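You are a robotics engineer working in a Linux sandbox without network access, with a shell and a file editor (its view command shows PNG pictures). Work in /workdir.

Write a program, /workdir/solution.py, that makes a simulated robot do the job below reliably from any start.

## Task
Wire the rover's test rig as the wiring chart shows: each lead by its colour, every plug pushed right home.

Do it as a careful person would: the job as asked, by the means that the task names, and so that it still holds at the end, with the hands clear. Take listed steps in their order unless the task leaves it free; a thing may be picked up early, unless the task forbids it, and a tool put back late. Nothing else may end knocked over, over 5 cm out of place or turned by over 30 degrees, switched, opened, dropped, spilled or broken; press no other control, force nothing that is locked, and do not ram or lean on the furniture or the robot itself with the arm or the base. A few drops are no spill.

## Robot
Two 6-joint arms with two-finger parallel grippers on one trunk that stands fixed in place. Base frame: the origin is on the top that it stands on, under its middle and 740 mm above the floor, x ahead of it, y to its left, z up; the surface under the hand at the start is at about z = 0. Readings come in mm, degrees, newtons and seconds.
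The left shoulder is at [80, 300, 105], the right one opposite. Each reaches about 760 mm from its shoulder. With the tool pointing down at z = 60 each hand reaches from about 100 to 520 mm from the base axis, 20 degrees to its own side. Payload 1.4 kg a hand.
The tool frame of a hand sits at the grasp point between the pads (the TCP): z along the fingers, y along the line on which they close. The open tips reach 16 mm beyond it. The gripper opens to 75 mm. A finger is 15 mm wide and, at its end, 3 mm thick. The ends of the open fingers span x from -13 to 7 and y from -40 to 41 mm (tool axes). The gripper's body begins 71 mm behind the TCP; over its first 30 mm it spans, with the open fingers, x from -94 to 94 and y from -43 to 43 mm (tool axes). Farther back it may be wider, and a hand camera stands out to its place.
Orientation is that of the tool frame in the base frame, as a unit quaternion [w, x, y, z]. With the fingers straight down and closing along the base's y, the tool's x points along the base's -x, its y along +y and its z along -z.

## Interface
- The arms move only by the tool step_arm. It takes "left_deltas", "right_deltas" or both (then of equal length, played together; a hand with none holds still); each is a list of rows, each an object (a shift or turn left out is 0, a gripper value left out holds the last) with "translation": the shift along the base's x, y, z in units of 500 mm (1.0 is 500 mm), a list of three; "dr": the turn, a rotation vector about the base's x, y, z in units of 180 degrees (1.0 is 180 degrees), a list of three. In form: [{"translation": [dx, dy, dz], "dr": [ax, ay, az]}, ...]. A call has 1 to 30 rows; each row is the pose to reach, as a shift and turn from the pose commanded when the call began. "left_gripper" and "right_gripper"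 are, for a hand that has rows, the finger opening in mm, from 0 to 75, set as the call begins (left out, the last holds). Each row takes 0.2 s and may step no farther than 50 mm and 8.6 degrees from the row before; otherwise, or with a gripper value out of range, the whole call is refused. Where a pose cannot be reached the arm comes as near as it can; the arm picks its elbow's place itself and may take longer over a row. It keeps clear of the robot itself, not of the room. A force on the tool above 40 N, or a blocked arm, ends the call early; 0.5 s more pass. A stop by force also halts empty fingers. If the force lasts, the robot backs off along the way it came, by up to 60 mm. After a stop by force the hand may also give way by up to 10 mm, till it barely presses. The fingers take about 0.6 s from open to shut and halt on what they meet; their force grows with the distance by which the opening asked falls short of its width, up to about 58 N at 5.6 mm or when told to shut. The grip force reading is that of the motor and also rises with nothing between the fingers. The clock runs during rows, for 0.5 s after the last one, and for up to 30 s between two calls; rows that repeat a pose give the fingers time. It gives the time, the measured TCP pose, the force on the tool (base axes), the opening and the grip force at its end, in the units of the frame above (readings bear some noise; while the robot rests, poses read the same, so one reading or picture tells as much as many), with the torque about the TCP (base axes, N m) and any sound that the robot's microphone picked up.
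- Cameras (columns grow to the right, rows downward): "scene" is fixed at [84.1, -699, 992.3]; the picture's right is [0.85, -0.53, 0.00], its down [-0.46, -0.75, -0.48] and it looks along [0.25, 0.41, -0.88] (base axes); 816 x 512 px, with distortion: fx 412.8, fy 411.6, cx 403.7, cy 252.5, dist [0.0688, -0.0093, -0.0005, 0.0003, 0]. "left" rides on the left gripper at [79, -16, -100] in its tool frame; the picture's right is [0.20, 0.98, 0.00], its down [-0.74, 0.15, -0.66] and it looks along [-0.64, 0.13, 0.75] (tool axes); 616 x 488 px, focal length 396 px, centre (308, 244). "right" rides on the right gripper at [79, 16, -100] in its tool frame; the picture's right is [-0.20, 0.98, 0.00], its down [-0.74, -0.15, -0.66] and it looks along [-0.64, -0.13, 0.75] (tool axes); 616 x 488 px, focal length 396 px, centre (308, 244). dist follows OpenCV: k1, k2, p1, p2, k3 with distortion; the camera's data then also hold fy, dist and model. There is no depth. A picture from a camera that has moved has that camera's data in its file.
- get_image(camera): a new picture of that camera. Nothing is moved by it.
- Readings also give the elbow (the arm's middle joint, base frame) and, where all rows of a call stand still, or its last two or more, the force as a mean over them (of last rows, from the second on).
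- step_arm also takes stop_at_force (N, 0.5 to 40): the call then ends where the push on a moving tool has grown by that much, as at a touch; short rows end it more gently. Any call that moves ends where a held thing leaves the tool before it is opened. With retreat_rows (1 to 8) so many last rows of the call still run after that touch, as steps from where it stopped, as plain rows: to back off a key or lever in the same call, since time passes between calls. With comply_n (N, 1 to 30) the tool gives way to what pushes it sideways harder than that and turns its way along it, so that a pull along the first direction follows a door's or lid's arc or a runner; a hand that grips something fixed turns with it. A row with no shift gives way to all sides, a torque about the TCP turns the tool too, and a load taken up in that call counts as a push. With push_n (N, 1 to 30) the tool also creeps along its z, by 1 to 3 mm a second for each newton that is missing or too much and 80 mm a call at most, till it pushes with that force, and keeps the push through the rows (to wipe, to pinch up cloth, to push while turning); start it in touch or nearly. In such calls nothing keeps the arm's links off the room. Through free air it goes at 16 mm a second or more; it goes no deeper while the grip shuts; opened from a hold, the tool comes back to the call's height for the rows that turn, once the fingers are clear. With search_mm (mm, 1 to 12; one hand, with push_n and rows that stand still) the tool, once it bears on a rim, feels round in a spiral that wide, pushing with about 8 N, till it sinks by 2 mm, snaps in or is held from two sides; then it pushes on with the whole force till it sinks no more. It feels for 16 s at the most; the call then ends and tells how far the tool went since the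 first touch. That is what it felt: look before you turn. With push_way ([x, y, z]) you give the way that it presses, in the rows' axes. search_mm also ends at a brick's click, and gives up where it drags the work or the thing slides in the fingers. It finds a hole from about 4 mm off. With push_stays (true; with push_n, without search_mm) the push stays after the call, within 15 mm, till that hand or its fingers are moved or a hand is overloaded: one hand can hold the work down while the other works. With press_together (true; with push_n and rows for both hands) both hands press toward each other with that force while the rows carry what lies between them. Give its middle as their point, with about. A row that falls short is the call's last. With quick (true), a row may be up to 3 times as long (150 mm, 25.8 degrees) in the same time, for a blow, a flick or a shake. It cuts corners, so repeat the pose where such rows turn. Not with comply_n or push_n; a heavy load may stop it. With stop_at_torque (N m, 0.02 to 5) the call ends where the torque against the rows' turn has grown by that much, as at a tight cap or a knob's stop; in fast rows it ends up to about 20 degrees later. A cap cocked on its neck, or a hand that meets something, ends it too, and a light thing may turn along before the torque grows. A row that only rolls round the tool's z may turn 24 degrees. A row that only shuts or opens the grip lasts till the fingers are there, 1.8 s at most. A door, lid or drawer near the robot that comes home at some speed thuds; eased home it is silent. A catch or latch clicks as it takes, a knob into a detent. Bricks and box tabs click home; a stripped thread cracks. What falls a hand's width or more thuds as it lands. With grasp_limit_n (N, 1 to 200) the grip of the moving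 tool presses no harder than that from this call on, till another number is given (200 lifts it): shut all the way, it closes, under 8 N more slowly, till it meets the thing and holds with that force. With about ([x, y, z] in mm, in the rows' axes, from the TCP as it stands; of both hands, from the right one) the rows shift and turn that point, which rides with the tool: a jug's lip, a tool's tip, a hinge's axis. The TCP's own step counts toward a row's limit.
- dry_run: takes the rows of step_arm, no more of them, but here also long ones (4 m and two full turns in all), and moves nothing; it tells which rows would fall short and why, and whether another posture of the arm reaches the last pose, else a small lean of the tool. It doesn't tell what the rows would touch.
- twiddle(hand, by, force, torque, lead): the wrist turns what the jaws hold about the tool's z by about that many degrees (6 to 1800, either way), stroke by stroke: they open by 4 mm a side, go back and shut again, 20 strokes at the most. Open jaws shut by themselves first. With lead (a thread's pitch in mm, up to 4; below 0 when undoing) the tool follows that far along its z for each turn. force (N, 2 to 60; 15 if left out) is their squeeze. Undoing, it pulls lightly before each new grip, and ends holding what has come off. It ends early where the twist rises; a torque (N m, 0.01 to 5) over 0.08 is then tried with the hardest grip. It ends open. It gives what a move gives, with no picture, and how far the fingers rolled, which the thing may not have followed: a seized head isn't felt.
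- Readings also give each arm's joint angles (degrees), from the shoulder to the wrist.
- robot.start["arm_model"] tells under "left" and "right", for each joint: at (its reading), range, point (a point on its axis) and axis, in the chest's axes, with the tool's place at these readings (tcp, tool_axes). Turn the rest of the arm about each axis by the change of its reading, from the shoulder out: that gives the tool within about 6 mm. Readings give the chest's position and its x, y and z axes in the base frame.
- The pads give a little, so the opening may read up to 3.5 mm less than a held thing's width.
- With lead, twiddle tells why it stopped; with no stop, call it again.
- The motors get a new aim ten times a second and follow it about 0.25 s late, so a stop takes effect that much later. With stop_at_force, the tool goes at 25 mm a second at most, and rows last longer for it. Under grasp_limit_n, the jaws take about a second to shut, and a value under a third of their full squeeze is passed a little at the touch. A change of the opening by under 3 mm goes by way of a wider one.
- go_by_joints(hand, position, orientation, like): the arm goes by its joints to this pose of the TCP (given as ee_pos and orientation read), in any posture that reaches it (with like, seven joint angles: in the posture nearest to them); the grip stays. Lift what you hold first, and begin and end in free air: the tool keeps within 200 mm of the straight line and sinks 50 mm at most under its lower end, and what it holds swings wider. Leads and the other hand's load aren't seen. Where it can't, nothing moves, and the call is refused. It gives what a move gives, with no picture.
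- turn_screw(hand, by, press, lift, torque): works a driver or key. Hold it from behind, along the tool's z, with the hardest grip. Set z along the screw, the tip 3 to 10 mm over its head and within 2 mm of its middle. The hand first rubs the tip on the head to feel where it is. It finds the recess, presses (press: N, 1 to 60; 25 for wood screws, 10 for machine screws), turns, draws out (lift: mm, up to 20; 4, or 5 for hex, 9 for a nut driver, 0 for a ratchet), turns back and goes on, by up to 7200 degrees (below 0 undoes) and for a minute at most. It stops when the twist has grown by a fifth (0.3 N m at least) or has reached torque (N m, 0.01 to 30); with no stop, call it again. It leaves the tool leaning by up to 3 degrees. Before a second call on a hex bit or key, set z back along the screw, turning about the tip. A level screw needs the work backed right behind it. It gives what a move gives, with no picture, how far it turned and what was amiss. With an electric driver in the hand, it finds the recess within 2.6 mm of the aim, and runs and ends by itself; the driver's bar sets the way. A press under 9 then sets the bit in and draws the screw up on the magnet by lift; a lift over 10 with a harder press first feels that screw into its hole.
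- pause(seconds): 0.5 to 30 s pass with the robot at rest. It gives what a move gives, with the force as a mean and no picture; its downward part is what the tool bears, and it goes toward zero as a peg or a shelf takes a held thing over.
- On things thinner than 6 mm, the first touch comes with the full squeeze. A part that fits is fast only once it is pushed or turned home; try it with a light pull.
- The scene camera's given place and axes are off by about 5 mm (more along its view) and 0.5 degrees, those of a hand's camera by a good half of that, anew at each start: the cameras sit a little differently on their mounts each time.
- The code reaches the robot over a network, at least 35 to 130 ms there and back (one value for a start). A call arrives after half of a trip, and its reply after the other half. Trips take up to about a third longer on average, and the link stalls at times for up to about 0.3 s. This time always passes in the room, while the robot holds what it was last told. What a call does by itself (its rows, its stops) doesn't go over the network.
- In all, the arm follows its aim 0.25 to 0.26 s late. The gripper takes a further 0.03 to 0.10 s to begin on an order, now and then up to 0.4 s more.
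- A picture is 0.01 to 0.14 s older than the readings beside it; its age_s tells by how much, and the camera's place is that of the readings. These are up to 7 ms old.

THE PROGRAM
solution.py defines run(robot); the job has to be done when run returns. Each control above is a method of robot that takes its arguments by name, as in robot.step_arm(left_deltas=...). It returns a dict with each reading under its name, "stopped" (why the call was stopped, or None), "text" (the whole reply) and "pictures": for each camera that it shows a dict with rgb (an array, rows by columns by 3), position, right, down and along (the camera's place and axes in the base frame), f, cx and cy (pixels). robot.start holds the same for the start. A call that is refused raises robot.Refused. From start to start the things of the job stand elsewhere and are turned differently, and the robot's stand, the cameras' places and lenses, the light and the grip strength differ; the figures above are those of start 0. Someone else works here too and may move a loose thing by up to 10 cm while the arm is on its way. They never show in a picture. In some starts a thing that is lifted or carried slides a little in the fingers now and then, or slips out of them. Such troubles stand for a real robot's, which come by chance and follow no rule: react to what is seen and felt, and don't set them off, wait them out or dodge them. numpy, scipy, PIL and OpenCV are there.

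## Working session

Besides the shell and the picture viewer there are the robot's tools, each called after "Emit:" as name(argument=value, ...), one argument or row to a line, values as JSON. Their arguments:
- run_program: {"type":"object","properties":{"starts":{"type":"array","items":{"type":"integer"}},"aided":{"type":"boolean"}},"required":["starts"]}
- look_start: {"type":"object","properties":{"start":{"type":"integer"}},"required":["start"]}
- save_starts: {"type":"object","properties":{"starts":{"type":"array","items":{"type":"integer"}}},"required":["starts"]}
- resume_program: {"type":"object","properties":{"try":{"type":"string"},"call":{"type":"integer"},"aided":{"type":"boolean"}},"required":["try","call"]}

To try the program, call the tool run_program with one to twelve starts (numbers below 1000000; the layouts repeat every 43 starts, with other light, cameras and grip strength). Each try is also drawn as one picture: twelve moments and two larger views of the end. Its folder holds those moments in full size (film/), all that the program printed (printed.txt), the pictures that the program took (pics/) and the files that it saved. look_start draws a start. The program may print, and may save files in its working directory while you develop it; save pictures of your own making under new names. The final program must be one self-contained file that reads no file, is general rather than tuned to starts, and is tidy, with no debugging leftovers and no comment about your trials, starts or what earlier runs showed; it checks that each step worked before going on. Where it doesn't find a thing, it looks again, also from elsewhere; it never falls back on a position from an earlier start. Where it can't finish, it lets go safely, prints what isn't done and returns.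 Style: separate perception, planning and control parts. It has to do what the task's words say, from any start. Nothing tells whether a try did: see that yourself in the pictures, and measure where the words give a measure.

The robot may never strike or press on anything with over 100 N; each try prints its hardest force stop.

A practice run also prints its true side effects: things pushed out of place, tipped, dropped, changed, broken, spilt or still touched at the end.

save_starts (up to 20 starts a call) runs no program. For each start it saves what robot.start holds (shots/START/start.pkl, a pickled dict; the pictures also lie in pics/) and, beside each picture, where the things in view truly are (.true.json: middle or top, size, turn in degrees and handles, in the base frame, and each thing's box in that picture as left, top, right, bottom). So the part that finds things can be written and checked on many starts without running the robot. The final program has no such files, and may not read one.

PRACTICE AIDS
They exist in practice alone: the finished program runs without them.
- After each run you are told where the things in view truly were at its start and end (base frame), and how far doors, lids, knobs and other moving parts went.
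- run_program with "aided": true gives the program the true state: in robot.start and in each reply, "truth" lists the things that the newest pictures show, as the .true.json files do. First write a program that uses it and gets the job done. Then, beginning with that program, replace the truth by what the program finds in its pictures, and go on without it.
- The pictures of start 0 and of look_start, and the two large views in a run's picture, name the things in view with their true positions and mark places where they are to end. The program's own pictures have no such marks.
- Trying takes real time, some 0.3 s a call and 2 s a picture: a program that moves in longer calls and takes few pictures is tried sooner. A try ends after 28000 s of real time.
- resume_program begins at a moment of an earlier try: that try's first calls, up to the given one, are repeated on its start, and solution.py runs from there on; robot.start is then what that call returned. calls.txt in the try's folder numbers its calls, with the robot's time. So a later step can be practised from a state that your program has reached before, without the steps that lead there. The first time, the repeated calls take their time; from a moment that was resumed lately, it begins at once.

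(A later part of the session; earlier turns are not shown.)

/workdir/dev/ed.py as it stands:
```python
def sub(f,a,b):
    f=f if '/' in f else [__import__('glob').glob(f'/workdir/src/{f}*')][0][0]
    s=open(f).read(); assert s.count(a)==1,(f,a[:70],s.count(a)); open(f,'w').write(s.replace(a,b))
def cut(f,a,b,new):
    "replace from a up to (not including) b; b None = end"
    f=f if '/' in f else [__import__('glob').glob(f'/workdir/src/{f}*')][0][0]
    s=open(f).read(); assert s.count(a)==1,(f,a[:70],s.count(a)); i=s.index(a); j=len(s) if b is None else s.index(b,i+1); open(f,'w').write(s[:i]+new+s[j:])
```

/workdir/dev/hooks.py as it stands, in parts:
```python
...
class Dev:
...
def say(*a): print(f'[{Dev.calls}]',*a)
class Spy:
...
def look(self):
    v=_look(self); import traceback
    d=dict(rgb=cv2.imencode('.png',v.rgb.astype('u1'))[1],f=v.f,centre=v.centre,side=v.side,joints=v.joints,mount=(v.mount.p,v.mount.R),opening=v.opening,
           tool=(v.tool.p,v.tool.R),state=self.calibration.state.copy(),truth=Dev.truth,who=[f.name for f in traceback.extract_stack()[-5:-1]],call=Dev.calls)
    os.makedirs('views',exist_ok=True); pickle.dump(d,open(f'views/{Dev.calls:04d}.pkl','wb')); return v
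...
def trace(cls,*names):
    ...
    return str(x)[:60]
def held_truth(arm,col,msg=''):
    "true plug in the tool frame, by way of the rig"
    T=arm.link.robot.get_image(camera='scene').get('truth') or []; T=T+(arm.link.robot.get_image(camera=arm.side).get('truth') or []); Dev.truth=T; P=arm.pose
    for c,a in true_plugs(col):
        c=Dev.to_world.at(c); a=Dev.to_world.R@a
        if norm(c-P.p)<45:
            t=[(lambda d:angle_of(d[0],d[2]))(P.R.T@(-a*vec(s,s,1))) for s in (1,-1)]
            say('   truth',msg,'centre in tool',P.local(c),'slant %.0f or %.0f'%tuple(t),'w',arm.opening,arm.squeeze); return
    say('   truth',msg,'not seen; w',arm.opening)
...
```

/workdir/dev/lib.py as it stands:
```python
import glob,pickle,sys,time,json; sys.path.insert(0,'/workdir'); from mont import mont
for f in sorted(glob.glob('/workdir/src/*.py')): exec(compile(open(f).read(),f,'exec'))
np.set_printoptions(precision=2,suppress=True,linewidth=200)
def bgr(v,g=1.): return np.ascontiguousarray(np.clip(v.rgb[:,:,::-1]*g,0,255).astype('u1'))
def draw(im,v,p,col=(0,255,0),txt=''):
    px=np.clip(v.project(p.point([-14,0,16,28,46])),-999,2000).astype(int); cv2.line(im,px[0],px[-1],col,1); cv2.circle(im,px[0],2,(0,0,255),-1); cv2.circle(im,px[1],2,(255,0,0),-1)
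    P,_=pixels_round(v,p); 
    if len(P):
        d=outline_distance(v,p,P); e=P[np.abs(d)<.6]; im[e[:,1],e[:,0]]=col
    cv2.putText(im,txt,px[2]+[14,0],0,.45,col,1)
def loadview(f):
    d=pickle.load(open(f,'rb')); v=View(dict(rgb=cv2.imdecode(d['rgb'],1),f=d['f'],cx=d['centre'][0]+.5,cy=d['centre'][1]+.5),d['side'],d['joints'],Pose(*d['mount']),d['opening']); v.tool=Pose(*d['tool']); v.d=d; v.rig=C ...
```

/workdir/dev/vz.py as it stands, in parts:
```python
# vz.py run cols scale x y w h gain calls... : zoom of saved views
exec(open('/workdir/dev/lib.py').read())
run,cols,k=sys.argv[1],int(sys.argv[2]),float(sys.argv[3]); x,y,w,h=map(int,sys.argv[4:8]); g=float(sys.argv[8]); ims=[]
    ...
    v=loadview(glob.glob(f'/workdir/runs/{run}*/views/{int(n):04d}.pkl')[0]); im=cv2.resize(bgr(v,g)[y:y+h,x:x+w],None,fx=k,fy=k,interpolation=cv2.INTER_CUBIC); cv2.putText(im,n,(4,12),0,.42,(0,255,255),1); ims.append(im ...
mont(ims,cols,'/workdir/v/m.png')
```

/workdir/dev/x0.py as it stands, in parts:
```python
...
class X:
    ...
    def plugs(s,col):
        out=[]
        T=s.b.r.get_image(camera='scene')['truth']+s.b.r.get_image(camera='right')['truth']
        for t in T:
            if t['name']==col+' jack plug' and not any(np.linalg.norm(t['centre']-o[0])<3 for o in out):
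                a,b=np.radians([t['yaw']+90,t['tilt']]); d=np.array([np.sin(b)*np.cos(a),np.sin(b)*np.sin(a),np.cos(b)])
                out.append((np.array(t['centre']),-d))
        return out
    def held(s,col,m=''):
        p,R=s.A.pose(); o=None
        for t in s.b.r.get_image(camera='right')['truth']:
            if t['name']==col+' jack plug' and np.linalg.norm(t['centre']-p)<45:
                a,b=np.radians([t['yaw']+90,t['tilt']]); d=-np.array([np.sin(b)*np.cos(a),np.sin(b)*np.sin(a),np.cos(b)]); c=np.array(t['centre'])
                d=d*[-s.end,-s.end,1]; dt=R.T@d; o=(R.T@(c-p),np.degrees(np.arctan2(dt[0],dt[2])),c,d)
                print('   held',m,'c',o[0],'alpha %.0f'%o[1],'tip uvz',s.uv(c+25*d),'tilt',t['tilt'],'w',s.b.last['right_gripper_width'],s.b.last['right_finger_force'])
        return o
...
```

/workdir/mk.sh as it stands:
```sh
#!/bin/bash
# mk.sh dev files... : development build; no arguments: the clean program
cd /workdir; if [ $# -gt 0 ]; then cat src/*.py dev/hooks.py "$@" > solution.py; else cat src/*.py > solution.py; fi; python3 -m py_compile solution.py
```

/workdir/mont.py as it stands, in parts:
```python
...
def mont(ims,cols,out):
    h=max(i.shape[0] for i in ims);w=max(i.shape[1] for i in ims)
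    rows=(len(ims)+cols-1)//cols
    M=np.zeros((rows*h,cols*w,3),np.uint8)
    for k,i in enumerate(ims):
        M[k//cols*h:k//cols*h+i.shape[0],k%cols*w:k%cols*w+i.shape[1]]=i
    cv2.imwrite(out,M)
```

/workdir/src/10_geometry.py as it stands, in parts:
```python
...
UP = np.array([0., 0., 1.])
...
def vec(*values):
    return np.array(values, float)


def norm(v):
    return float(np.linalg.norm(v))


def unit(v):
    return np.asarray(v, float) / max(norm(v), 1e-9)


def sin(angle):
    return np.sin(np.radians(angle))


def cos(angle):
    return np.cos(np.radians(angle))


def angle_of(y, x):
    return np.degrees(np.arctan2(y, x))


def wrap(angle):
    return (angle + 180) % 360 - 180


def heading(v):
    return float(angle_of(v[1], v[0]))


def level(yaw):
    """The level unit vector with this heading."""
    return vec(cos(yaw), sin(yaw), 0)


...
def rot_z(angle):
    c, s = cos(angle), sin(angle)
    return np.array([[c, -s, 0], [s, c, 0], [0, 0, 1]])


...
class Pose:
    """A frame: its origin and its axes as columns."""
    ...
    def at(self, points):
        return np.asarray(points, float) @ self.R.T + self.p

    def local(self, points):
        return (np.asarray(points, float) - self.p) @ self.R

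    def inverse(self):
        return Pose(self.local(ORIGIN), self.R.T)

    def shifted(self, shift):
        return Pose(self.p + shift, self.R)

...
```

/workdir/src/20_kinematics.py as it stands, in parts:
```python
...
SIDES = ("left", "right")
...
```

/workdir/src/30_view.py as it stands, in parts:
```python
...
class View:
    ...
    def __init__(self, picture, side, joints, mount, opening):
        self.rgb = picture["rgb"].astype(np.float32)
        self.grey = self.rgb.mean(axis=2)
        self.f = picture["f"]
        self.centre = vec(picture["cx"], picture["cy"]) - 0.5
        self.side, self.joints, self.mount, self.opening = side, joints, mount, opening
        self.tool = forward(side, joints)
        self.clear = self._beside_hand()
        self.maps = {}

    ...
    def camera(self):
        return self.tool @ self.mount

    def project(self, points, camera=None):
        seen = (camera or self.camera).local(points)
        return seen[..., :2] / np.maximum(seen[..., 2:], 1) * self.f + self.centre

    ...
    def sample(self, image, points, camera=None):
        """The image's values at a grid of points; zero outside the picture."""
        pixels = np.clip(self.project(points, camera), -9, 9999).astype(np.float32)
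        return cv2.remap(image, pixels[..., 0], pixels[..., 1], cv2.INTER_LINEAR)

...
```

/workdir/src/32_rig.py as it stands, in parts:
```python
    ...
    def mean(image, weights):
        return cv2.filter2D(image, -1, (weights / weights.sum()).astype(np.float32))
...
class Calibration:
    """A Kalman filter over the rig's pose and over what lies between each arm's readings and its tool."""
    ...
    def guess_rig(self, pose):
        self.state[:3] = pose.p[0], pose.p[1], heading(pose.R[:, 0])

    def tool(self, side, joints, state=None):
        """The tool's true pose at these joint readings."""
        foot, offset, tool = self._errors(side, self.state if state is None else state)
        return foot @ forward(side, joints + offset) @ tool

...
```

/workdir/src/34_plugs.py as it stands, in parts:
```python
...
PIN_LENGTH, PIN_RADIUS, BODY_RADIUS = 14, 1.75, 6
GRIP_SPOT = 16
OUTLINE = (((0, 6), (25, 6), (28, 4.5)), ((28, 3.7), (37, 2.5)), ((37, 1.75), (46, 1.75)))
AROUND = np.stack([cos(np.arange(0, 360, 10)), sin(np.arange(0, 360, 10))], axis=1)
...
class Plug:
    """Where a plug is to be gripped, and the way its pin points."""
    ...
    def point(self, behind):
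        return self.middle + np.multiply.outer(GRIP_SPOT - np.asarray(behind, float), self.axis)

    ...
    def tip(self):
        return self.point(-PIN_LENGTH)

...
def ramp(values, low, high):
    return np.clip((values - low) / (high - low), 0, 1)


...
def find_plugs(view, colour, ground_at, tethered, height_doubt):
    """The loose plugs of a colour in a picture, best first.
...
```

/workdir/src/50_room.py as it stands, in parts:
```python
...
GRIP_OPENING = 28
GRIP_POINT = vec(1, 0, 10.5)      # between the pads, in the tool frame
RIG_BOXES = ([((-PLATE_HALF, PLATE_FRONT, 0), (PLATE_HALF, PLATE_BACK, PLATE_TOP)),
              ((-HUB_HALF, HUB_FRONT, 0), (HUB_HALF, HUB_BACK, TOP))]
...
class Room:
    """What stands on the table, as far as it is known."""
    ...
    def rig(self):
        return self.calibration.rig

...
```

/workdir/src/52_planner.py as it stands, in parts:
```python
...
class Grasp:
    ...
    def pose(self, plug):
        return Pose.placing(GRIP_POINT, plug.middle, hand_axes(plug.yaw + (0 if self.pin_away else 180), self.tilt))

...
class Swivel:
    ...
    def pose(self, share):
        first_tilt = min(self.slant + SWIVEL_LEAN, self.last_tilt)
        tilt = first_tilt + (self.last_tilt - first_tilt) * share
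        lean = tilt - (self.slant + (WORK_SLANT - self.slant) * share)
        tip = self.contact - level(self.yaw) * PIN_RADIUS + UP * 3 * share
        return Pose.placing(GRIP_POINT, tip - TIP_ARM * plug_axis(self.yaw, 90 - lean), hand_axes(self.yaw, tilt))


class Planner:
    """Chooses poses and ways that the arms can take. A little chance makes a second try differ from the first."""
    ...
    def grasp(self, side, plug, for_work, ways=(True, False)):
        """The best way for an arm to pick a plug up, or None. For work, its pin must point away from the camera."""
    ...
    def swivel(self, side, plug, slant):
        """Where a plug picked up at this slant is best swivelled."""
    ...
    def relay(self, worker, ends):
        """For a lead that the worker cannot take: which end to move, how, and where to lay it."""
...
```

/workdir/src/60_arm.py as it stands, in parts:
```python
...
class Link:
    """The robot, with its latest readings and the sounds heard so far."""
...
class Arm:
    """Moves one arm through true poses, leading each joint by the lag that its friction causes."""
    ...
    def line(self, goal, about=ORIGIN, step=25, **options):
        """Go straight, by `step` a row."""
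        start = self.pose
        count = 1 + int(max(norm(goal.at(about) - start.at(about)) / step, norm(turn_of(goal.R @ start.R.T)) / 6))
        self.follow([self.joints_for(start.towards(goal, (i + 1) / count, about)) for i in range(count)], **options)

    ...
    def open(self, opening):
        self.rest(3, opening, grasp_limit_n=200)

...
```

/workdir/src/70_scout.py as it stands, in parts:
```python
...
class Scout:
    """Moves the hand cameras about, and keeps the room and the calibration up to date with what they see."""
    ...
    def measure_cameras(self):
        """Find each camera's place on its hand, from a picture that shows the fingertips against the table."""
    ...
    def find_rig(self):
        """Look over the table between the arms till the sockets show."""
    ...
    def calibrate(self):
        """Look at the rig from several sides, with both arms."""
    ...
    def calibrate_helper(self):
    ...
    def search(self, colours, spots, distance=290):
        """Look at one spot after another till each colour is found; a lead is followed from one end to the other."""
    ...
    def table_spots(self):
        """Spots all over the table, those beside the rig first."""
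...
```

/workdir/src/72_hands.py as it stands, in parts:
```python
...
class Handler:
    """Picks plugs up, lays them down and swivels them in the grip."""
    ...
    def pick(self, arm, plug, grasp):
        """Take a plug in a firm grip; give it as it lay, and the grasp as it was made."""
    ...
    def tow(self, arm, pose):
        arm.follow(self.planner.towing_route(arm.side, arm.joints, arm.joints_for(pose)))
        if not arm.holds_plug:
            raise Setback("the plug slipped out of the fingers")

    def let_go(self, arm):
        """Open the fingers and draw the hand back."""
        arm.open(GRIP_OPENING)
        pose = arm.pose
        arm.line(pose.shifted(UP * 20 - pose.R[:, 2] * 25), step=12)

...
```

```bash
cd /workdir; for e in e18 e19; do :; done; for r in 031 032; do echo == $r; awk '/^def run/{f=1} f' runs/${r}_start12/solution.py | cut -c1-230 | head -40; tail -14 runs/${r}_start12/printed.txt | cut -c1-170; done; ls runs/035_start12/film
```

```text
== 031
def run(robot):
    link,cal,A,M=setup(robot,'right',-190); tip=vec(12,0,38); np.set_printoptions(precision=2)
    for sock,senses in ((1,vec(1,-1,1,1,1,1)),(7,vec(-1,-1,-1,-1,-1,-1)),(9,vec(1,1,1,1,1,1))):
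        g=Pose.placing(tip,cal.rig.at(SOCKETS[sock]+vec(0,0,8)),cal.rig.R@hand_axes(90,20)); A.line(g.shifted(UP*20),about=tip); A.line(g,about=tip); say('line',A.pose.at(tip)-g.at(tip)); A.settle(g,tip); say('settle',A.pose.at(ti
        for back,n in ((.6,2),(1.,4)):
            lead=A.lead(senses)
            for k in range(7):
                t=A.joints_for(g); c=t+lead; pre=t-senses*back+A.lead(-senses); mid=t-senses*back+lead
                A.play([pre,pre]+[mid+(c-mid)*i/n for i in range(n+1)]+[c]); v=A.look(); e0=v.tool.at(tip)-g.at(tip); register(A,cal,M,v,(10,))
                say(sock,back,'pred',e0,'true',v.tool.at(tip)-g.at(tip),'lag',(c-v.joints)*senses); lead=c-v.joints
  File "solution.py", line 677, in run
    link,cal,A,M=setup(robot,'right',-190); tip=vec(12,0,38); np.set_printoptions(precision=2)
                 ~~~~~^^^^^^^^^^^^^^^^^^^^
  File "solution.py", line 670, in setup
    g=Pose(cal.rig.at(vec(u,v,z)),cal.rig.R@hand_axes(90+yaw,tilt)); A.follow([A.joints_for(g)]); v=A.look(); V.append(v)
                                                                     ~~~~~~~~^^^^^^^^^^^^^^^^^^^
  File "solution.py", line 585, in follow
    self.play(commands + commands[-1:], **options)
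    ~~~~~~~~~^^^^^^^^^^^^^^^^^^^^^^^^^^^^^^^^^^^^^
  File "solution.py", line 570, in play
    raise Setback(f"the {self.side} arm was stopped: {reply['stopped'] or 'out of reach'}")
<run_path>.Setback: the right arm was stopped: out of reach
== 032
def run(robot):
    link,cal,A,M=setup(robot,'right',-190); tip=vec(12,0,38); np.set_printoptions(precision=2)
    for sock,senses in ((1,vec(1,-1,1,1,1,1)),(7,vec(-1,-1,-1,-1,-1,-1)),(9,vec(1,1,1,1,1,1))):
        g=Pose.placing(tip,cal.rig.at(SOCKETS[sock]+vec(0,0,8)),cal.rig.R@hand_axes(90,20)); A.line(g.shifted(UP*20),about=tip); A.line(g,about=tip); say('line',A.pose.at(tip)-g.at(tip)); A.settle(g,tip); say('settle',A.pose.at(ti
        for back,n in ((.6,2),(1.,4)):
            lead=A.lead(senses)
            for k in range(7):
                t=A.joints_for(g); c=t+lead; pre=t-senses*back+A.lead(-senses); mid=t-senses*back+lead
                A.play([pre,pre]+[mid+(c-mid)*i/n for i in range(n+1)]+[c]); v=A.look(); e0=v.tool.at(tip)-g.at(tip); register(A,cal,M,v,(10,))
                say(sock,back,'pred',e0,'true',v.tool.at(tip)-g.at(tip),'lag',(c-v.joints)*senses); lead=c-v.joints
[80] 9 0.6 pred [-2.9   0.56 -1.85] true [-2.2   0.07 -0.97] lag [0.4  0.67 0.86 0.55 0.99 0.89]
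[82] 9 0.6 pred [ 1.61 -1.2   0.53] true [ 1.65 -1.05  0.41] lag [0.34 0.66 0.93 0.83 0.55 0.61]
[84] 9 0.6 pred [-0.5   0.21 -1.49] true [-0.45  0.25 -1.44] lag [0.37 0.7  0.55 1.15 0.64 0.61]
[86] 9 0.6 pred [ 1.26 -0.39  0.51] true [ 1.28 -0.23  0.55] lag [0.51 0.73 0.6  1.36 0.87 0.96]
[88] 9 0.6 pred [-1.36 -0.25 -0.05] true [-1.25 -0.25 -0.1 ] lag [0.63 0.86 0.49 1.18 0.95 1.02]
[90] 9 0.6 pred [0.59 1.08 0.17] true [0.48 1.13 0.01] lag [0.44 0.71 0.67 1.09 1.   1.03]
[92] 9 0.6 pred [-1.06 -0.28  0.73] true [-0.93 -0.2   0.99] lag [0.49 0.81 0.78 0.75 0.9  0.84]
[94] 9 1.0 pred [-1.8  -0.73 -2.61] true [-1.86 -0.68 -2.53] lag [0.47 0.81 0.49 1.2  0.76 0.82]
[96] 9 1.0 pred [0.67 0.97 1.44] true [0.61 0.93 1.21] lag [0.3  0.8  0.82 0.93 0.86 0.97]
[98] 9 1.0 pred [ 0.8  -0.47 -0.95] true [ 0.85 -0.62 -0.91] lag [0.39 0.55 0.84 1.14 0.89 1.01]
[100] 9 1.0 pred [-1.13  0.22 -0.06] true [-1.14  0.35 -0.03] lag [0.39 0.83 0.56 1.17 0.92 1.01]
[102] 9 1.0 pred [-0.83 -0.62 -0.92] true [-0.67 -0.56 -1.15] lag [0.49 0.45 0.78 0.84 0.84 0.99]
[104] 9 1.0 pred [1.71 1.3  2.06] true [1.73 1.15 2.19] lag [0.19 0.87 0.75 1.11 0.71 0.57]
[106] 9 1.0 pred [-0.54 -0.99 -0.79] true [-0.56 -0.73 -0.69] lag [0.41 0.69 0.77 1.04 0.82 0.88]
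00_0s.png
01_28s.png
02_63s.png
03_94s.png
04_112s.png
05_138s.png
06_182s.png
07_216s.png
08_263s.png
09_317s.png
10_388s.png
11_456s.png
```

```bash
cd /workdir; cat > src/35_held.py <<'E'
# ======================================================================================
# Perception: a plug in the hand
# ======================================================================================
# A held plug is told in the tool's frame. Its slant is the angle from the fingers to its pin,
# above zero toward the camera.

GRIP_POINT = vec(1, 0, 10.5)      # between the pads
TIP_BALL = PIN_RADIUS - PIN_LENGTH
# Edges as the camera sees them from behind: place, radius, angle round from the camera's side, and kind.
FLANK, RIM, BALL = range(3)
EDGES = np.array([(s, r, way * 90, FLANK) for way in (-1, 1) for s, r in
                  [(s, 6) for s in range(2, 25, 3)] + [(30, 3.45), (33, 3.05), (36, 2.65), (-11, 1.75), (-9, 1.75)]]
                 + [(0.3, 6, angle, RIM) for angle in (-70, -58, -46, -34, -24, 24, 34, 46, 58, 70)]
                 + [(0.3, 6, angle, RIM) for angle in (-12, 0, 12)]
                 + [(28, 4.5, angle, RIM) for angle in (-60, -30, 0, 30, 60, 110, -110)]
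                 + [(37, 2.5, angle, RIM) for angle in (-135, -115, 115, 135)]
                 + [(TIP_BALL, PIN_RADIUS, angle, BALL) for angle in (-55, -30, -10, 10, 30, 55)])


def slant_of(held):
    return float(angle_of(held.axis[0], held.axis[2]))


def grip_spot(held):
    """How far behind its front the pads hold a plug."""
    return GRIP_SPOT + (held.middle - GRIP_POINT) @ held.axis


def edge_pixels(view, middles, axes):
    """For each of many placings of a plug in the hand, pixels on its edges and the normals there."""
    def units(vectors):
        return vectors / np.linalg.norm(vectors, axis=-1, keepdims=True)
    behind, radius, angle, kind = EDGES.T[:, :, None]
    axis = axes[:, None]
    centres = middles[:, None] + (GRIP_SPOT - behind) * axis
    sight = units(centres - view.mount.p)
    aside = units(np.cross(sight, axis))
    spindle = np.where(kind == BALL, sight, axis)
    radial = cos(angle) * np.cross(aside, spindle) + sin(angle) * aside
    points = centres + radius * radial
    pixels = view.project(points, view.mount)
    ways = units(view.project(points + 0.1 * np.where(kind == FLANK, axis, np.cross(spindle, radial)), view.mount) - pixels)
    return pixels, ways[..., ::-1] * vec(1, -1)


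def edge_strength(views, pixels, normals, step):
    """The change of colour across edges at these pixels, as a mean over pictures."""
    def change(view):
        near, far = (cv2.remap(view.smooth, (pixels + way * step * normals).astype(np.float32), None, cv2.INTER_LINEAR)
                     for way in (-1, 1))
        return np.linalg.norm(far - near, axis=-1)
    return np.mean([change(view) for view in views], axis=0)


def fit_held(views, colour, pivot, slants):
    """A plug that sits alike in all these pictures, its axis near the pivot; its score is the share of edges seen."""
    def placed(x):
        slant, along, over, aside, skew = np.atleast_2d(x).T[:, :, None]
        axes = sin(slant) * vec(1, 0, 0) + cos(slant) * UP + sin(skew) * vec(0, 1, 0)
        return pivot + along * axes + over * np.cross(vec(0, 1, 0), axes) + aside * vec(0, 1, 0), axes

    tries = np.array(list(product(slants, np.arange(-13, 13, 0.8), [0], (-1, -0.5, 0, 0.5, 1), [0])))
    scores = np.minimum(edge_strength(views, *edge_pixels(views[0], *placed(tries)), 1.5), 40).mean(axis=1)
    x = tries[np.argmax(scores)]
    for reach in (3, 2, 1.5, 1.5):
        (pixels,), (normals,) = edge_pixels(views[0], *placed(x))
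        offsets = np.linspace(-reach, reach, 31)
        profiles = edge_strength(views, pixels + offsets[:, None, None] * normals, normals, 0.7)
        best, strength = offsets[profiles.argmax(axis=0)], profiles.max(axis=0)
        weights = ramp(strength, 4, 20) * (np.abs(best) < reach)

        def misfit(x):
            misses = ((edge_pixels(views[0], *placed(x))[0][0] - pixels) * normals).sum(axis=1) - best
            return np.r_[weights * misses / 0.4, x[2:] / vec(0.7, 1, 1)]
        x = least_squares(misfit, x, loss="soft_l1").x
    (middle,), (axis,) = placed(x)
    return Plug(colour, middle, unit(axis), float((weights * (np.abs(best) < 1)).mean()))


E
python3 - <<'E'
exec(open('dev/ed.py').read())
sub('30',"        self.grey = self.rgb.mean(axis=2)\n","        self.grey = self.rgb.mean(axis=2)\n        self.smooth = cv2.GaussianBlur(self.rgb, (0, 0), 0.7)\n")
sub('50',"GRIP_POINT = vec(1, 0, 10.5)      # between the pads, in the tool frame\n","")
E
cat > dev/h1.py <<'E'
exec(open('/workdir/dev/lib.py').read())
def drawheld(v,p,k=4,box=(245,120,120,150),g=1.6):
    x,y,w,h=box; im=cv2.resize(bgr(v,g)[y:y+h,x:x+w],None,fx=k,fy=k,interpolation=cv2.INTER_CUBIC)
    px,n=edge_pixels(v,p.middle[None],p.axis[None])
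    for a in px[0]: cv2.circle(im,np.round((a-[x,y]+.5)*k-.5).astype(int),1,(255,255,0),-1)
    cv2.putText(im,'%.1f s%.1f sc%.2f'%(slant_of(p),grip_spot(p),p.score),(4,14),0,.5,(0,255,255),1); return im
if __name__=='__main__':
  ims=[]
  for run,col,ns in (('035','red',(82,85,88,91)),('035','yellow',(261,264,267,270)),('035','green',(143,146,149,152))):
    V=[loadview(glob.glob(f'/workdir/runs/{run}*/views/{n:04d}.pkl')[0]) for n in ns]
    for vs in [[v] for v in V]+[V]:
        t=time.time(); p=fit_held(vs,col,GRIP_POINT,range(-20,57,4)); print(col,len(vs),'slant %.1f s %.1f'%(slant_of(p),grip_spot(p)),p.middle,p.axis[1].round(3),'tip px',vs[0].project(p.point(TIP_BALL),vs[0].mount),'score %.2f %.2fs'%(p.score,time.time()-t))
    ims+=[drawheld(V[i],p) for i in (1,)]
  mont(ims,3,'/workdir/v/m.png')
E
python3 dev/h1.py
```

```text
red 1 slant 9.5 s 21.7 [ 4.36 -0.54 15.75] -0.008 tip px [307.22 143.49] score 0.78 0.43s
red 1 slant 8.6 s 17.0 [ 7.65  0.07 10.52] -0.006 tip px [307.42 142.82] score 0.77 0.36s
red 1 slant 14.2 s 19.1 [ 5.58 -0.24 12.56] 0.011 tip px [307.47 139.42] score 0.64 0.27s
red 1 slant 28.9 s 17.3 [4.87 0.34 9.81] 0.005 tip px [305.26 131.12] score 0.53 0.33s
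red 4 slant 6.9 s 17.1 [ 7.9   0.12 10.75] -0.007 tip px [307.73 143.68] score 0.89 0.41s
yellow 1 slant 10.8 s 20.1 [ 4.23 -0.21 14.11] 0.002 tip px [308.45 144.15] score 0.70 0.32s
yellow 1 slant 9.2 s 16.0 [7.26 0.05 9.49] 0.001 tip px [307.87 144.19] score 0.78 0.29s
yellow 1 slant 9.8 s 14.5 [7.75 0.19 7.76] 0.006 tip px [308.17 144.41] score 0.62 0.41s
yellow 1 slant 7.2 s 13.3 [8.68 0.39 6.86] -0.003 tip px [308.21 146.13] score 0.70 0.32s
yellow 4 slant 8.5 s 15.0 [7.77 0.22 8.51] -0.003 tip px [307.93 144.9 ] score 0.80 0.36s
green 1 slant 19.2 s 10.0 [-0.34 -0.82  4.6 ] -0.027 tip px [305.1  159.33] score 0.31 0.24s
green 1 slant -1.4 s 17.3 [-1.75 -0.82 11.76] -0.023 tip px [311.27 172.89] score 0.31 0.25s
green 1 slant 14.8 s 9.0 [-0.97 -0.31  3.8 ] -0.018 tip px [308.58 165.38] score 0.41 0.27s
green 1 slant 39.6 s 8.9 [-3.01 -0.89  4.62] -0.009 tip px [302.76 151.12] score 0.42 0.28s
green 4 slant 44.2 s 9.1 [-2.91 -0.88  4.73] 0.002 tip px [302.51 148.37] score 0.39 0.25s
```

View /workdir/v/m.png

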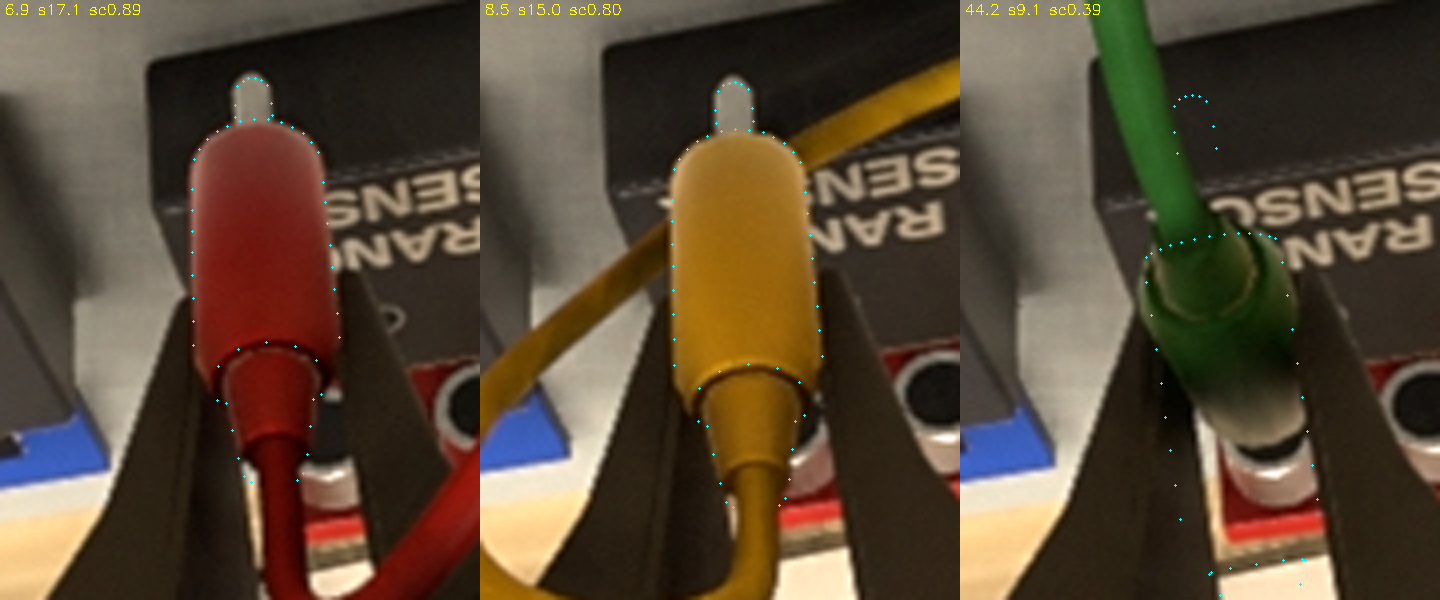

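```bash
cd /workdir; cat > dev/h2.py <<'E'
exec(open('/workdir/dev/lib.py').read())
ims=[]
for n,col in ((62,'red'),(123,'red'),(99,'green'),(97,'green'),(49,'red'),(31,'red')):
    v=loadview(f'/workdir/runs/035_start12/views/{n:04d}.pkl')
    F=find_plugs(v,col,lambda s:0.,False,2)
    if not F: continue
    p=max(F,key=lambda p:-norm(p.middle-v.camera.p)); a=unit(np.cross(p.axis,v.camera.p-p.middle)); print(n,p.middle,p.dip,'view angle',np.degrees(np.arccos(p.axis@unit(p.middle-v.camera.p))),norm(p.middle-v.camera.p))
    S,W=np.arange(-20,48,.05),np.arange(-8,8,.05); im=np.clip(v.sample(v.rgb,p.point(S)[None]+W[:,None,None]*a)[:,:,::-1]*1.7,0,255).astype('u1').copy()
    for s in range(-20,48,2): cv2.line(im,(int((s+20)*20),0),(int((s+20)*20),20 if s%10 else 50),(255,255,255),1)
    for w in (-6,6): cv2.line(im,(0,int((w+8)*20)),(1400,int((w+8)*20)),(255,255,0),1)
    ims.append(im)
print([t for t in v.d['truth'] if 'plug' in t['name']][0])
mont(ims[:3],1,'/workdir/v/m.png')
E
python3 dev/h2.py
```

```text
62 [ 270.89 -382.74    4.81] -0.016447461688428203 view angle 67.6069202889767 185.39481993901026
123 [ 216.21 -396.2     6.77] -0.5559416387265477 view angle 70.17593579219253 177.65844137309728
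99 [ 339.63 -565.63    4.72] 0.03689908099263828 view angle 127.0068913014318 161.50338319237358
97 [ 339.87 -563.44    5.37] 0.26217365423659383 view angle 112.63108263139178 184.5485571703797
49 [ 193.12 -591.49    6.56] -0.7348703560692323 view angle 65.84626433964921 185.46734620617931
31 [ 476.01 -497.86    6.12] -0.5255386647600424 view angle 56.671831567358815 328.36617264132263
{'name': 'yellow jack plug', 'centre': [184.0, 108.0, 6.0], 'size': [12.0, 12.0, 50.0], 'yaw': -90.0, 'tilt': 90, 'foot_top_z': [-1.0, 13.0]}
```

View /workdir/v/m.png

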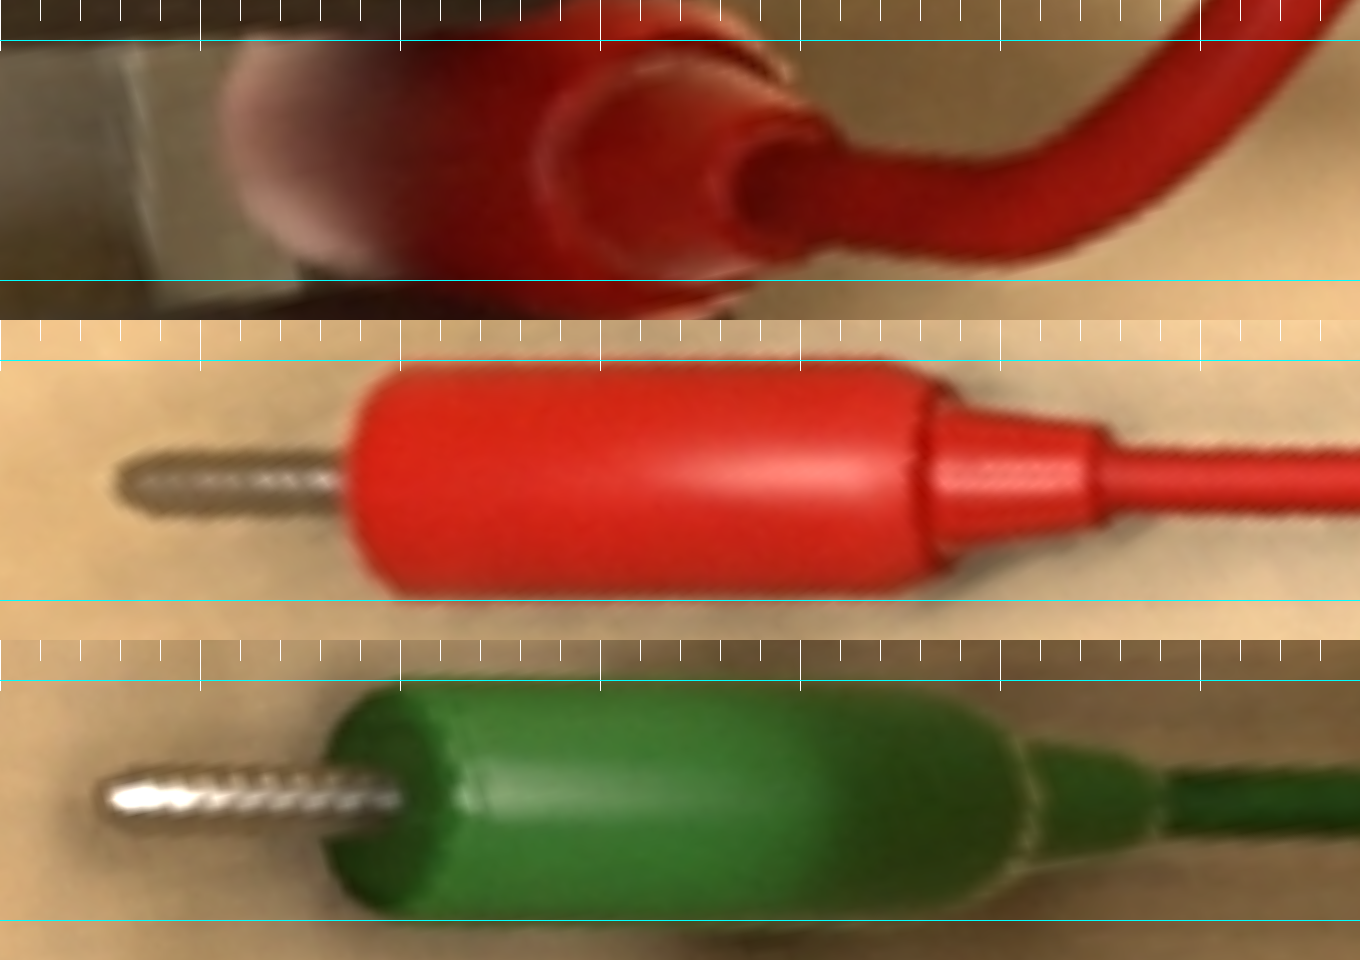

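```bash
cd /workdir; python3 - <<'E'
exec(open('dev/ed.py').read())
cut('35','EDGES = np.array(','\n\ndef slant_of','''EDGES = np.array([(s, r, way * 90, FLANK) for way in (-1, 1) for s, r in
                  [(s, 6) for s in range(2, 25, 3)] + [(31, 3.2), (33, 2.95), (35, 2.7), (-11, 1.75), (-9, 1.75)]]
                 + [(0.8, 6, angle, RIM) for angle in range(-66, 67, 11)]
                 + [(28, 4.5, angle, RIM) for angle in (-110, -60, -30, 0, 30, 60, 110)]
                 + [(36, 2.55, angle, RIM) for angle in (-120, -40, 0, 40, 120)]
                 + [(TIP_BALL, PIN_RADIUS, angle, BALL) for angle in (-55, -30, -10, 10, 30, 55)])
''')
sub('34',"((28, 3.7), (37, 2.5)), ((37, 1.75), (46, 1.75)))","((28, 3.6), (36, 2.55)), ((36, 1.65), (46, 1.65)))")
E
python3 dev/h1.py
```

```text
red 1 slant 8.4 s 21.3 [ 5.14 -0.44 15.2 ] -0.008 tip px [307.33 143.42] score 0.73 0.40s
red 1 slant 6.9 s 16.4 [8.62 0.28 9.96] -0.012 tip px [307.38 142.93] score 0.79 0.28s
red 1 slant 8.8 s 18.0 [ 7.36  0.09 11.55] -0.006 tip px [307.57 141.94] score 0.59 0.26s
red 1 slant 7.3 s 17.3 [ 7.94  0.15 10.88] -0.006 tip px [307.74 142.98] score 0.71 0.38s
red 4 slant 6.8 s 16.5 [ 8.42  0.27 10.17] -0.014 tip px [307.43 143.37] score 0.86 0.30s
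yellow 1 slant 10.5 s 18.2 [ 5.64  0.05 11.9 ] -0.002 tip px [308.2  143.82] score 0.69 0.28s
yellow 1 slant 8.7 s 13.9 [8.78 0.38 7.15] -0.003 tip px [307.76 143.95] score 0.86 0.30s
yellow 1 slant 7.9 s 13.0 [9.14 0.46 6.37] -0.002 tip px [308.08 144.82] score 0.79 0.34s
yellow 1 slant 9.2 s 14.8 [8.1  0.24 8.17] 0.003 tip px [308.1  143.71] score 0.77 0.36s
yellow 4 slant 8.7 s 13.9 [8.72 0.36 7.2 ] -0.001 tip px [307.92 144.01] score 0.92 0.32s
green 1 slant 19.3 s 9.2 [ 0.76 -0.7   3.4 ] -0.028 tip px [304.74 158.25] score 0.33 0.29s
green 1 slant 2.3 s 17.5 [-0.73 -0.54 12.07] -0.008 tip px [311.56 166.22] score 0.36 0.26s
green 1 slant 36.3 s 10.7 [-1.4  -0.91  5.71] -0.009 tip px [302.57 147.53] score 0.40 0.29s
green 1 slant 38.9 s 17.4 [ 1.92 -1.21 11.62] 0.007 tip px [300.55 130.2 ] score 0.39 0.27s
green 4 slant 26.3 s 11.3 [-0.16 -0.96  5.81] -0.032 tip px [302.5  151.68] score 0.37 0.32s
```

View /workdir/v/m.png

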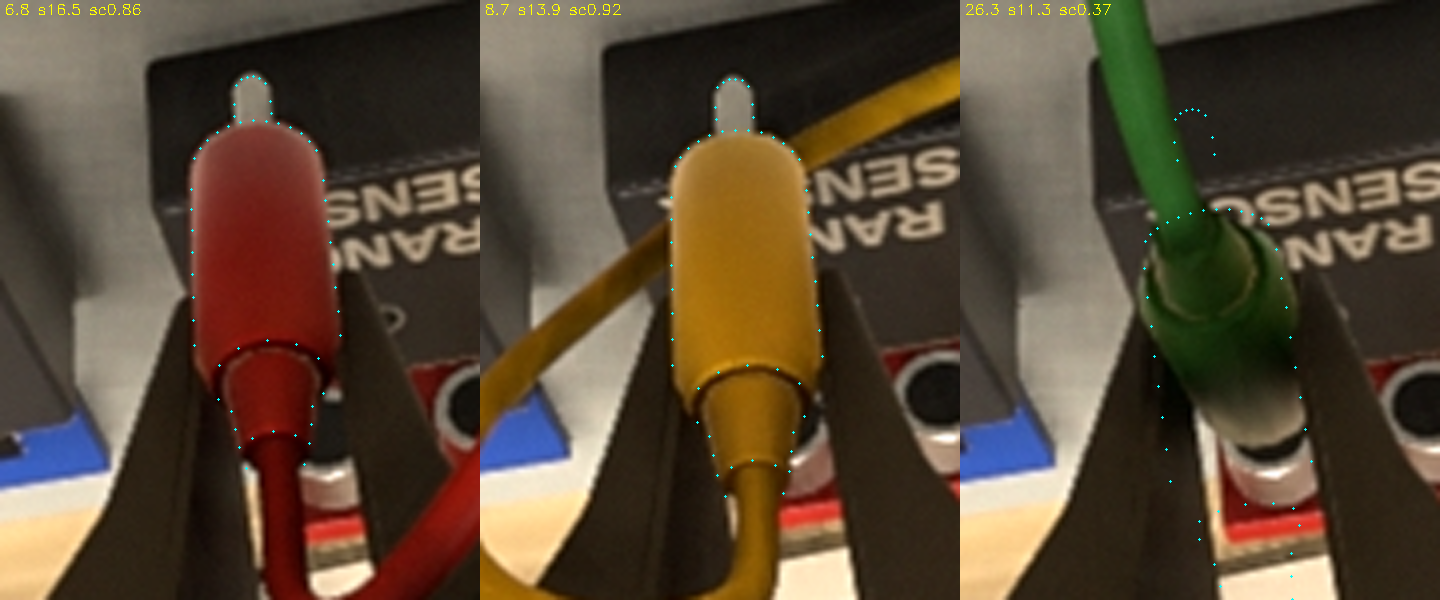

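```bash
cd /workdir; python3 - <<'E'
exec(open('dev/ed.py').read())
cut('35','def fit_held',None,'''def fit_held(views, colour, pivot, slants):
    """A plug that sits alike in all these pictures, its axis near the pivot; its score is the share of edges seen."""
    def placed(x):
        slant, along, aside, skew = np.atleast_2d(x).T[:, :, None]
        axes = sin(slant) * vec(1, 0, 0) + cos(slant) * UP + sin(skew) * vec(0, 1, 0)
        return pivot + along * axes + aside * vec(0, 1, 0), axes

    tries = np.array(list(product(slants, np.arange(-14, 14, 0.7), (-1, -0.5, 0, 0.5, 1), [0])))
    scores = np.minimum(edge_strength(views, *edge_pixels(views[0], *placed(tries)), 1.5), 40).mean(axis=1)
    x = tries[np.argmax(scores)]
    for reach in (3, 2, 1.5, 1.5):
        (pixels,), (normals,) = edge_pixels(views[0], *placed(x))
        offsets = np.linspace(-reach, reach, 31)
        profiles = edge_strength(views, pixels + offsets[:, None, None] * normals, normals, 0.7)
        best = offsets[profiles.argmax(axis=0)]
        weights = ramp(profiles.max(axis=0), 4, 20) * (np.abs(best) < reach)

        def misfit(x):
            misses = ((edge_pixels(views[0], *placed(x))[0][0] - pixels) * normals).sum(axis=1) - best
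            return np.r_[weights * misses / 0.6, x[2:]]
        x = least_squares(misfit, x, loss="soft_l1").x
    (middle,), (axis,) = placed(x)
    return Plug(colour, middle, unit(axis), float((weights * (np.abs(best) < 1.2)).mean()))


''')
cut('dev/hooks.py','def held_truth',None,'''def true_rig():
    r=Dev.rig_truth; return Pose(vec(*r['centre'][:2],0)+rot_z(r['yaw'])@[0,-60,0],rot_z(r['yaw']))
def held_true(arm,col,fresh=True):
    "true centre (s=11) and pin direction of the held plug, in my world frame"
    if fresh: arm.link.robot.get_image(camera=arm.side); Dev.calls-=0
    P=arm.pose; W=Dev.room.rig@true_rig().inverse()
    for t in Dev.truth:
        if t['name']==col+' jack plug' and norm(W.at(vec(*t['centre']))-P.p)<45:
            f=level(heading(np.cross(P.R[:,1],UP))); return W.at(vec(*t['centre'])),t['tilt'],f
def held_truth(arm,col,msg=''):
    r=held_true(arm,col); P=arm.pose
    if r is None: return say('   truth',msg,'not seen; w',arm.opening)
    tilt=angle_of(P.R[:,2]@r[2],-P.R[2,2]); say('   truth',msg,'centre in tool',P.local(r[0]),'slant %.0f (or %.0f)'%(tilt-r[1],tilt+r[1]),'w',arm.opening,arm.squeeze)
def set_world(room,robot):
    T=[t for t in (robot.start.get('truth') or [])+Dev.rigs if t['name']=='test rig']; Dev.room=room
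    if T: Dev.rig_truth=T[0]; say('rig error',room.rig.p-true_rig().p,'%.1f'%wrap(heading(room.rig.R[:,0])-T[0]['yaw']))
''')
E
cat > dev/f3.py <<'E'
trace(Handler,'pick','relay','swivel')
_follow=Arm.follow
def follow(self,targets,load=0.,**o):
    _follow(self,targets,load,**o)
    if Dev.plan is not None and self.squeeze<9:
        r=held_true(self,Dev.col); pl=Dev.plan; a=level(pl.yaw); want=self.calibration.tool(self.side,targets[-1]).at(GRIP_POINT); g=self.pose.at(GRIP_POINT)
        if r: tip=r[0]+25*(a*sin(r[1])-UP*cos(r[1])); say('     grip %.1f %.1f want %.1f %.1f | lean %d tip %.1f %.1f  c %s F %.1f'%((g-pl.contact)@a,g[2],(want-pl.contact)@a,want[2],r[1],(tip-pl.contact)@a,tip[2],self.pose.local(r[0])[[0,2]],self.squeeze))
Arm.follow=follow; Dev.plan=None
def run(robot):
    link=Link(Spy(robot)); cal=Calibration(); arms={s:Arm(link,s,cal) for s in SIDES}; room=Room(cal); cal.guess_rig(Pose(vec(290,0,0),rot_z(-90))); P=Planner(room); S=Scout(arms,room,P); H=Handler(S)
    S.measure_cameras(); S.find_rig(); S.calibrate(); W=S.worker; set_world(room,robot)
    S.calibrate_helper(); cols=('red','green','blue'); S.search(cols,S.table_spots())
    for c in cols:
        for k in range(3):
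            try:
                E=room.plugs[c]; G=[(g,e) for e in E for g in [P.grasp(W.side,e,True)] if g]
                if not G:
                    R=P.relay(W.side,E)
                    if not R: break
                    e,g,laid,dr=R; H.relay(arms[g.side],e,g,laid); room.plugs[c]=[laid,dr or next((x for x in E if x is not e),laid)]; continue
                g,e=G[0]; e,g=H.pick(W,e,g); home=W.pose; held_truth(W,c,'picked'); sw=P.swivel(W.side,e,g.slant(e)); Dev.plan=sw; Dev.col=c; H.swivel(W,sw); Dev.plan=None; v=S.look(W); held_truth(W,c,'swivelled')
                h=fit_held([v],c,vec(3,0,11),range(-20,57,4)); say('fit',slant_of(h),grip_spot(h),h.score)
                W.line(W.pose.shifted(UP*30)); H.tow(W,home.shifted(UP*30)); H.let_go(W); break
            except Setback as x:
                say('setback',x)
                for a in arms.values():
                    if a.opening<20: H.let_go(a)
E
./mk.sh dev/f3.py && python3 -c "import solution" && echo ok
```

```text
ok
```

Emit:
run_program(
  starts=[12],
  aided=true,
)

```text
start 12: the program crashed; ended at 121 s after 82 calls; force stops 0; side effects: none; picture: runs/036_start12/film.png
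truly, at the start (base frame, mm): yellow patch lead middle [338.0, 108.0, 3.0]; yellow jack plug middle [184.0, 108.0, 6.0], turned -90.0 degrees; yellow jack plug middle [490.0, 112.0, 6.0], turned -88.0 degrees; red patch lead middle [331.0, -541.0, 3.0]; red jack plug middle [186.0, -589.0, 6.0], turned -72.0 degrees; red jack plug middle [477.0, -494.0, 6.0], turned -72.0 degrees; white patch lead middle [457.0, 88.0, 3.0]; white jack plug middle [314.0, 36.0, 6.0], turned -70.0 degrees; white jack plug middle [601.0, 142.0, 6.0], turned -70.0 degrees; green patch lead middle [478.0, -595.0, 3.0]; green jack plug middle [328.0, -564.0, 6.0], turned -96.0 degrees; green jack plug middle [625.0, -636.0, 6.0], turned -106.0 degrees; blue patch lead middle [301.0, 290.0, 3.0]; blue jack plug middle [151.0, 260.0, 6.0], turned -78.0 degrees; blue jack plug middle [451.0, 322.0, 6.0], turned -78.0 degrees; test rig middle [339.0, -196.0, 22.0], turned -96.0 degrees
truly, at the end (base frame, mm): yellow patch lead middle [338.0, 108.0, 3.0]; yellow jack plug middle [184.0, 108.0, 6.0], turned -90.0 degrees; yellow jack plug middle [490.0, 112.0, 6.0], turned -88.0 degrees; red patch lead middle [237.0, -415.0, 6.0]; red jack plug middle [258.0, -373.0, 6.0], turned -117.0 degrees; red jack plug middle [357.0, -422.0, 6.0], turned 106.0 degrees; white patch lead middle [457.0, 88.0, 3.0]; white jack plug middle [314.0, 36.0, 6.0], turned -70.0 degrees; white jack plug middle [601.0, 142.0, 6.0], turned -70.0 degrees; green patch lead middle [478.0, -595.0, 3.0]; green jack plug middle [328.0, -564.0, 6.0], turned -96.0 degrees; green jack plug middle [625.0, -636.0, 6.0], turned -106.0 degrees; blue patch lead middle [301.0, 290.0, 3.0]; blue jack plug middle [151.0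, 260.0, 6.0], turned -78.0 degrees; blue jack plug middle [451.0, 322.0, 6.0], turned -78.0 degrees; test rig middle [339.0, -196.0, 22.0], turned -96.0 degrees
ulder); short by 13.0 mm and 0.0 degrees)
[79] setback the right arm was stopped: out of reach
[81]    ! right hand out of reach, approached as far as the arm can: row 1 (row 1: joint 4 at its end (1 is at the shoulder); short by 8.0 mm and 1.0 degrees)
Traceback (most recent call last):
  File "solution.py", line 1559, in run
    W.line(W.pose.shifted(UP*30)); H.tow(W,home.shifted(UP*30)); H.let_go(W); break
    ~~~~~~^^^^^^^^^^^^^^^^^^^^^^^
  File "solution.py", line 1156, in line
    self.follow([self.joints_for(start.towards(goal, (i + 1) / count, about)) for i in range(count)], **options)
    ~~~~~~~~~~~^^^^^^^^^^^^^^^^^^^^^^^^^^^^^^^^^^^^^^^^^^^^^^^^^^^^^^^^^^^^^^^^^^^^^^^^^^^^^^^^^^^^^^^^^^^^^^^^^
  File "solution.py", line 1540, in follow
    _follow(self,targets,load,**o)
    ~~~~~~~^^^^^^^^^^^^^^^^^^^^^^^
  File "solution.py", line 1147, in follow
    self.play(commands + commands[-1:] * 2, **options)
    ~~~~~~~~~^^^^^^^^^^^^^^^^^^^^^^^^^^^^^^^^^^^^^^^^^
  File "solution.py", line 1132, in play
    raise Setback(f"the {self.side} arm was stopped: {reply['stopped'] or 'out of reach'}")
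<run_path>.Setback: the right arm was stopped: out of reach

During handling of the above exception, another exception occurred:

Traceback (most recent call last):
  File "solution.py", line 1563, in run
    if a.opening<20: H.let_go(a)
                     ~~~~~~~~^^^
  File "solution.py", line 1432, in let_go
    arm.line(pose.shifted(UP * 20 - pose.R[:, 2] * 25), step=12)
    ~~~~~~~~^^^^^^^^^^^^^^^^^^^^^^^^^^^^^^^^^^^^^^^^^^^^^^^^^^^^
  File "solution.py", line 1156, in line
    self.follow([self.joints_for(start.towards(goal, (i + 1) / count, about)) for i in range(count)], **options)
    ~~~~~~~~~~~^^^^^^^^^^^^^^^^^^^^^^^^^^^^^^^^^^^^^^^^^^^^^^^^^^^^^^^^^^^^^^^^^^^^^^^^^^^^^^^^^^^^^^^^^^^^^^^^^
  File "solution.py", line 1540, in follow
    _follow(self,targets,load,**o)
    ~~~~~~~^^^^^^^^^^^^^^^^^^^^^^^
  File "solution.py", line 1147, in follow
    self.play(commands + commands[-1:] * 2, **options)
    ~~~~~~~~~^^^^^^^^^^^^^^^^^^^^^^^^^^^^^^^^^^^^^^^^^
  File "solution.py", line 1132, in play
    raise Setback(f"the {self.side} arm was stopped: {reply['stopped'] or 'out of reach'}")
<run_path>.Setback: the right arm was stopped: out of reach
```

```bash
cd /workdir; grep -v "^ \|Trace" runs/036_start12/printed.txt | cut -c1-200 | head -30
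```

```text
[19] rig error [ 1.3 -3.2  0. ] -0.7
[35] > pick right red[ 196.6 -592.4    6.1] y-161 d0 s0.87 G(right t33 away)
[45]   < pick [red[ 194.1 -590.5    8. ] y-161 d-2 s0.81 G(right t33 away)] 1s
[46]    truth picked centre in tool [-1.3 -2.3 16. ] slant -56 (or 122) w 10.9 56.5
[46] > swivel right S([170.  10.   7.] y85 a-59 t28)
[56]      grip -22.7 24.5 want -22.7 25.9 | lean 46 tip 0.2 1.6  c [-4.9 14.9] F 5.9
[58]      grip -23.1 28.7 want -21.0 28.0 | lean 49 tip 0.2 7.6  c [-4.  14.6] F 5.2
[60]      grip -22.8 31.4 want -19.1 30.0 | lean 49 tip 0.3 9.6  c [-3.5 15.7] F 5.4
[62]      grip -21.5 32.0 want -17.1 31.8 | lean 45 tip 0.1 8.3  c [-2.8 16.6] F 5.1
[64]      grip -13.3 31.7 want -15.0 33.4 | lean 29 tip -0.3 2.1  c [ 1.4 18.2] F 5.3
[66]      grip -10.2 33.3 want -12.8 34.9 | lean 23 tip -0.6 2.0  c [ 3.1 18.6] F 4.7
[68]      grip -8.7 34.6 want -10.5 36.1 | lean 21 tip -0.5 2.7  c [ 4.5 18.4] F 5.0
[70]      grip -7.5 36.2 want -8.1 37.2 | lean 19 tip -0.2 2.4  c [ 5.8 19.6] F 5.0
[72]      grip -6.4 36.8 want -5.7 38.0 | lean 19 tip -0.2 3.4  c [ 7.3 18.2] F 5.0
[77]    truth swivelled centre in tool [ 6.4  2.5 19.2] slant 9 (or 47) w 11.3 57.4
[77] fit 9.486449392515043 22.810145797723052 0.8650038242340088
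[78]    ! right hand out of reach, approached as far as the arm can: row 2 (row 2: joint 4 at its end (1 is at the shoulder); short by 13.0 mm and 0.0 degrees)
[79] setback the right arm was stopped: out of reach
[81]    ! right hand out of reach, approached as far as the arm can: row 1 (row 1: joint 4 at its end (1 is at the shoulder); short by 8.0 mm and 1.0 degrees)
<run_path>.Setback: the right arm was stopped: out of reach

During handling of the above exception, another exception occurred:

<run_path>.Setback: the right arm was stopped: out of reach
```

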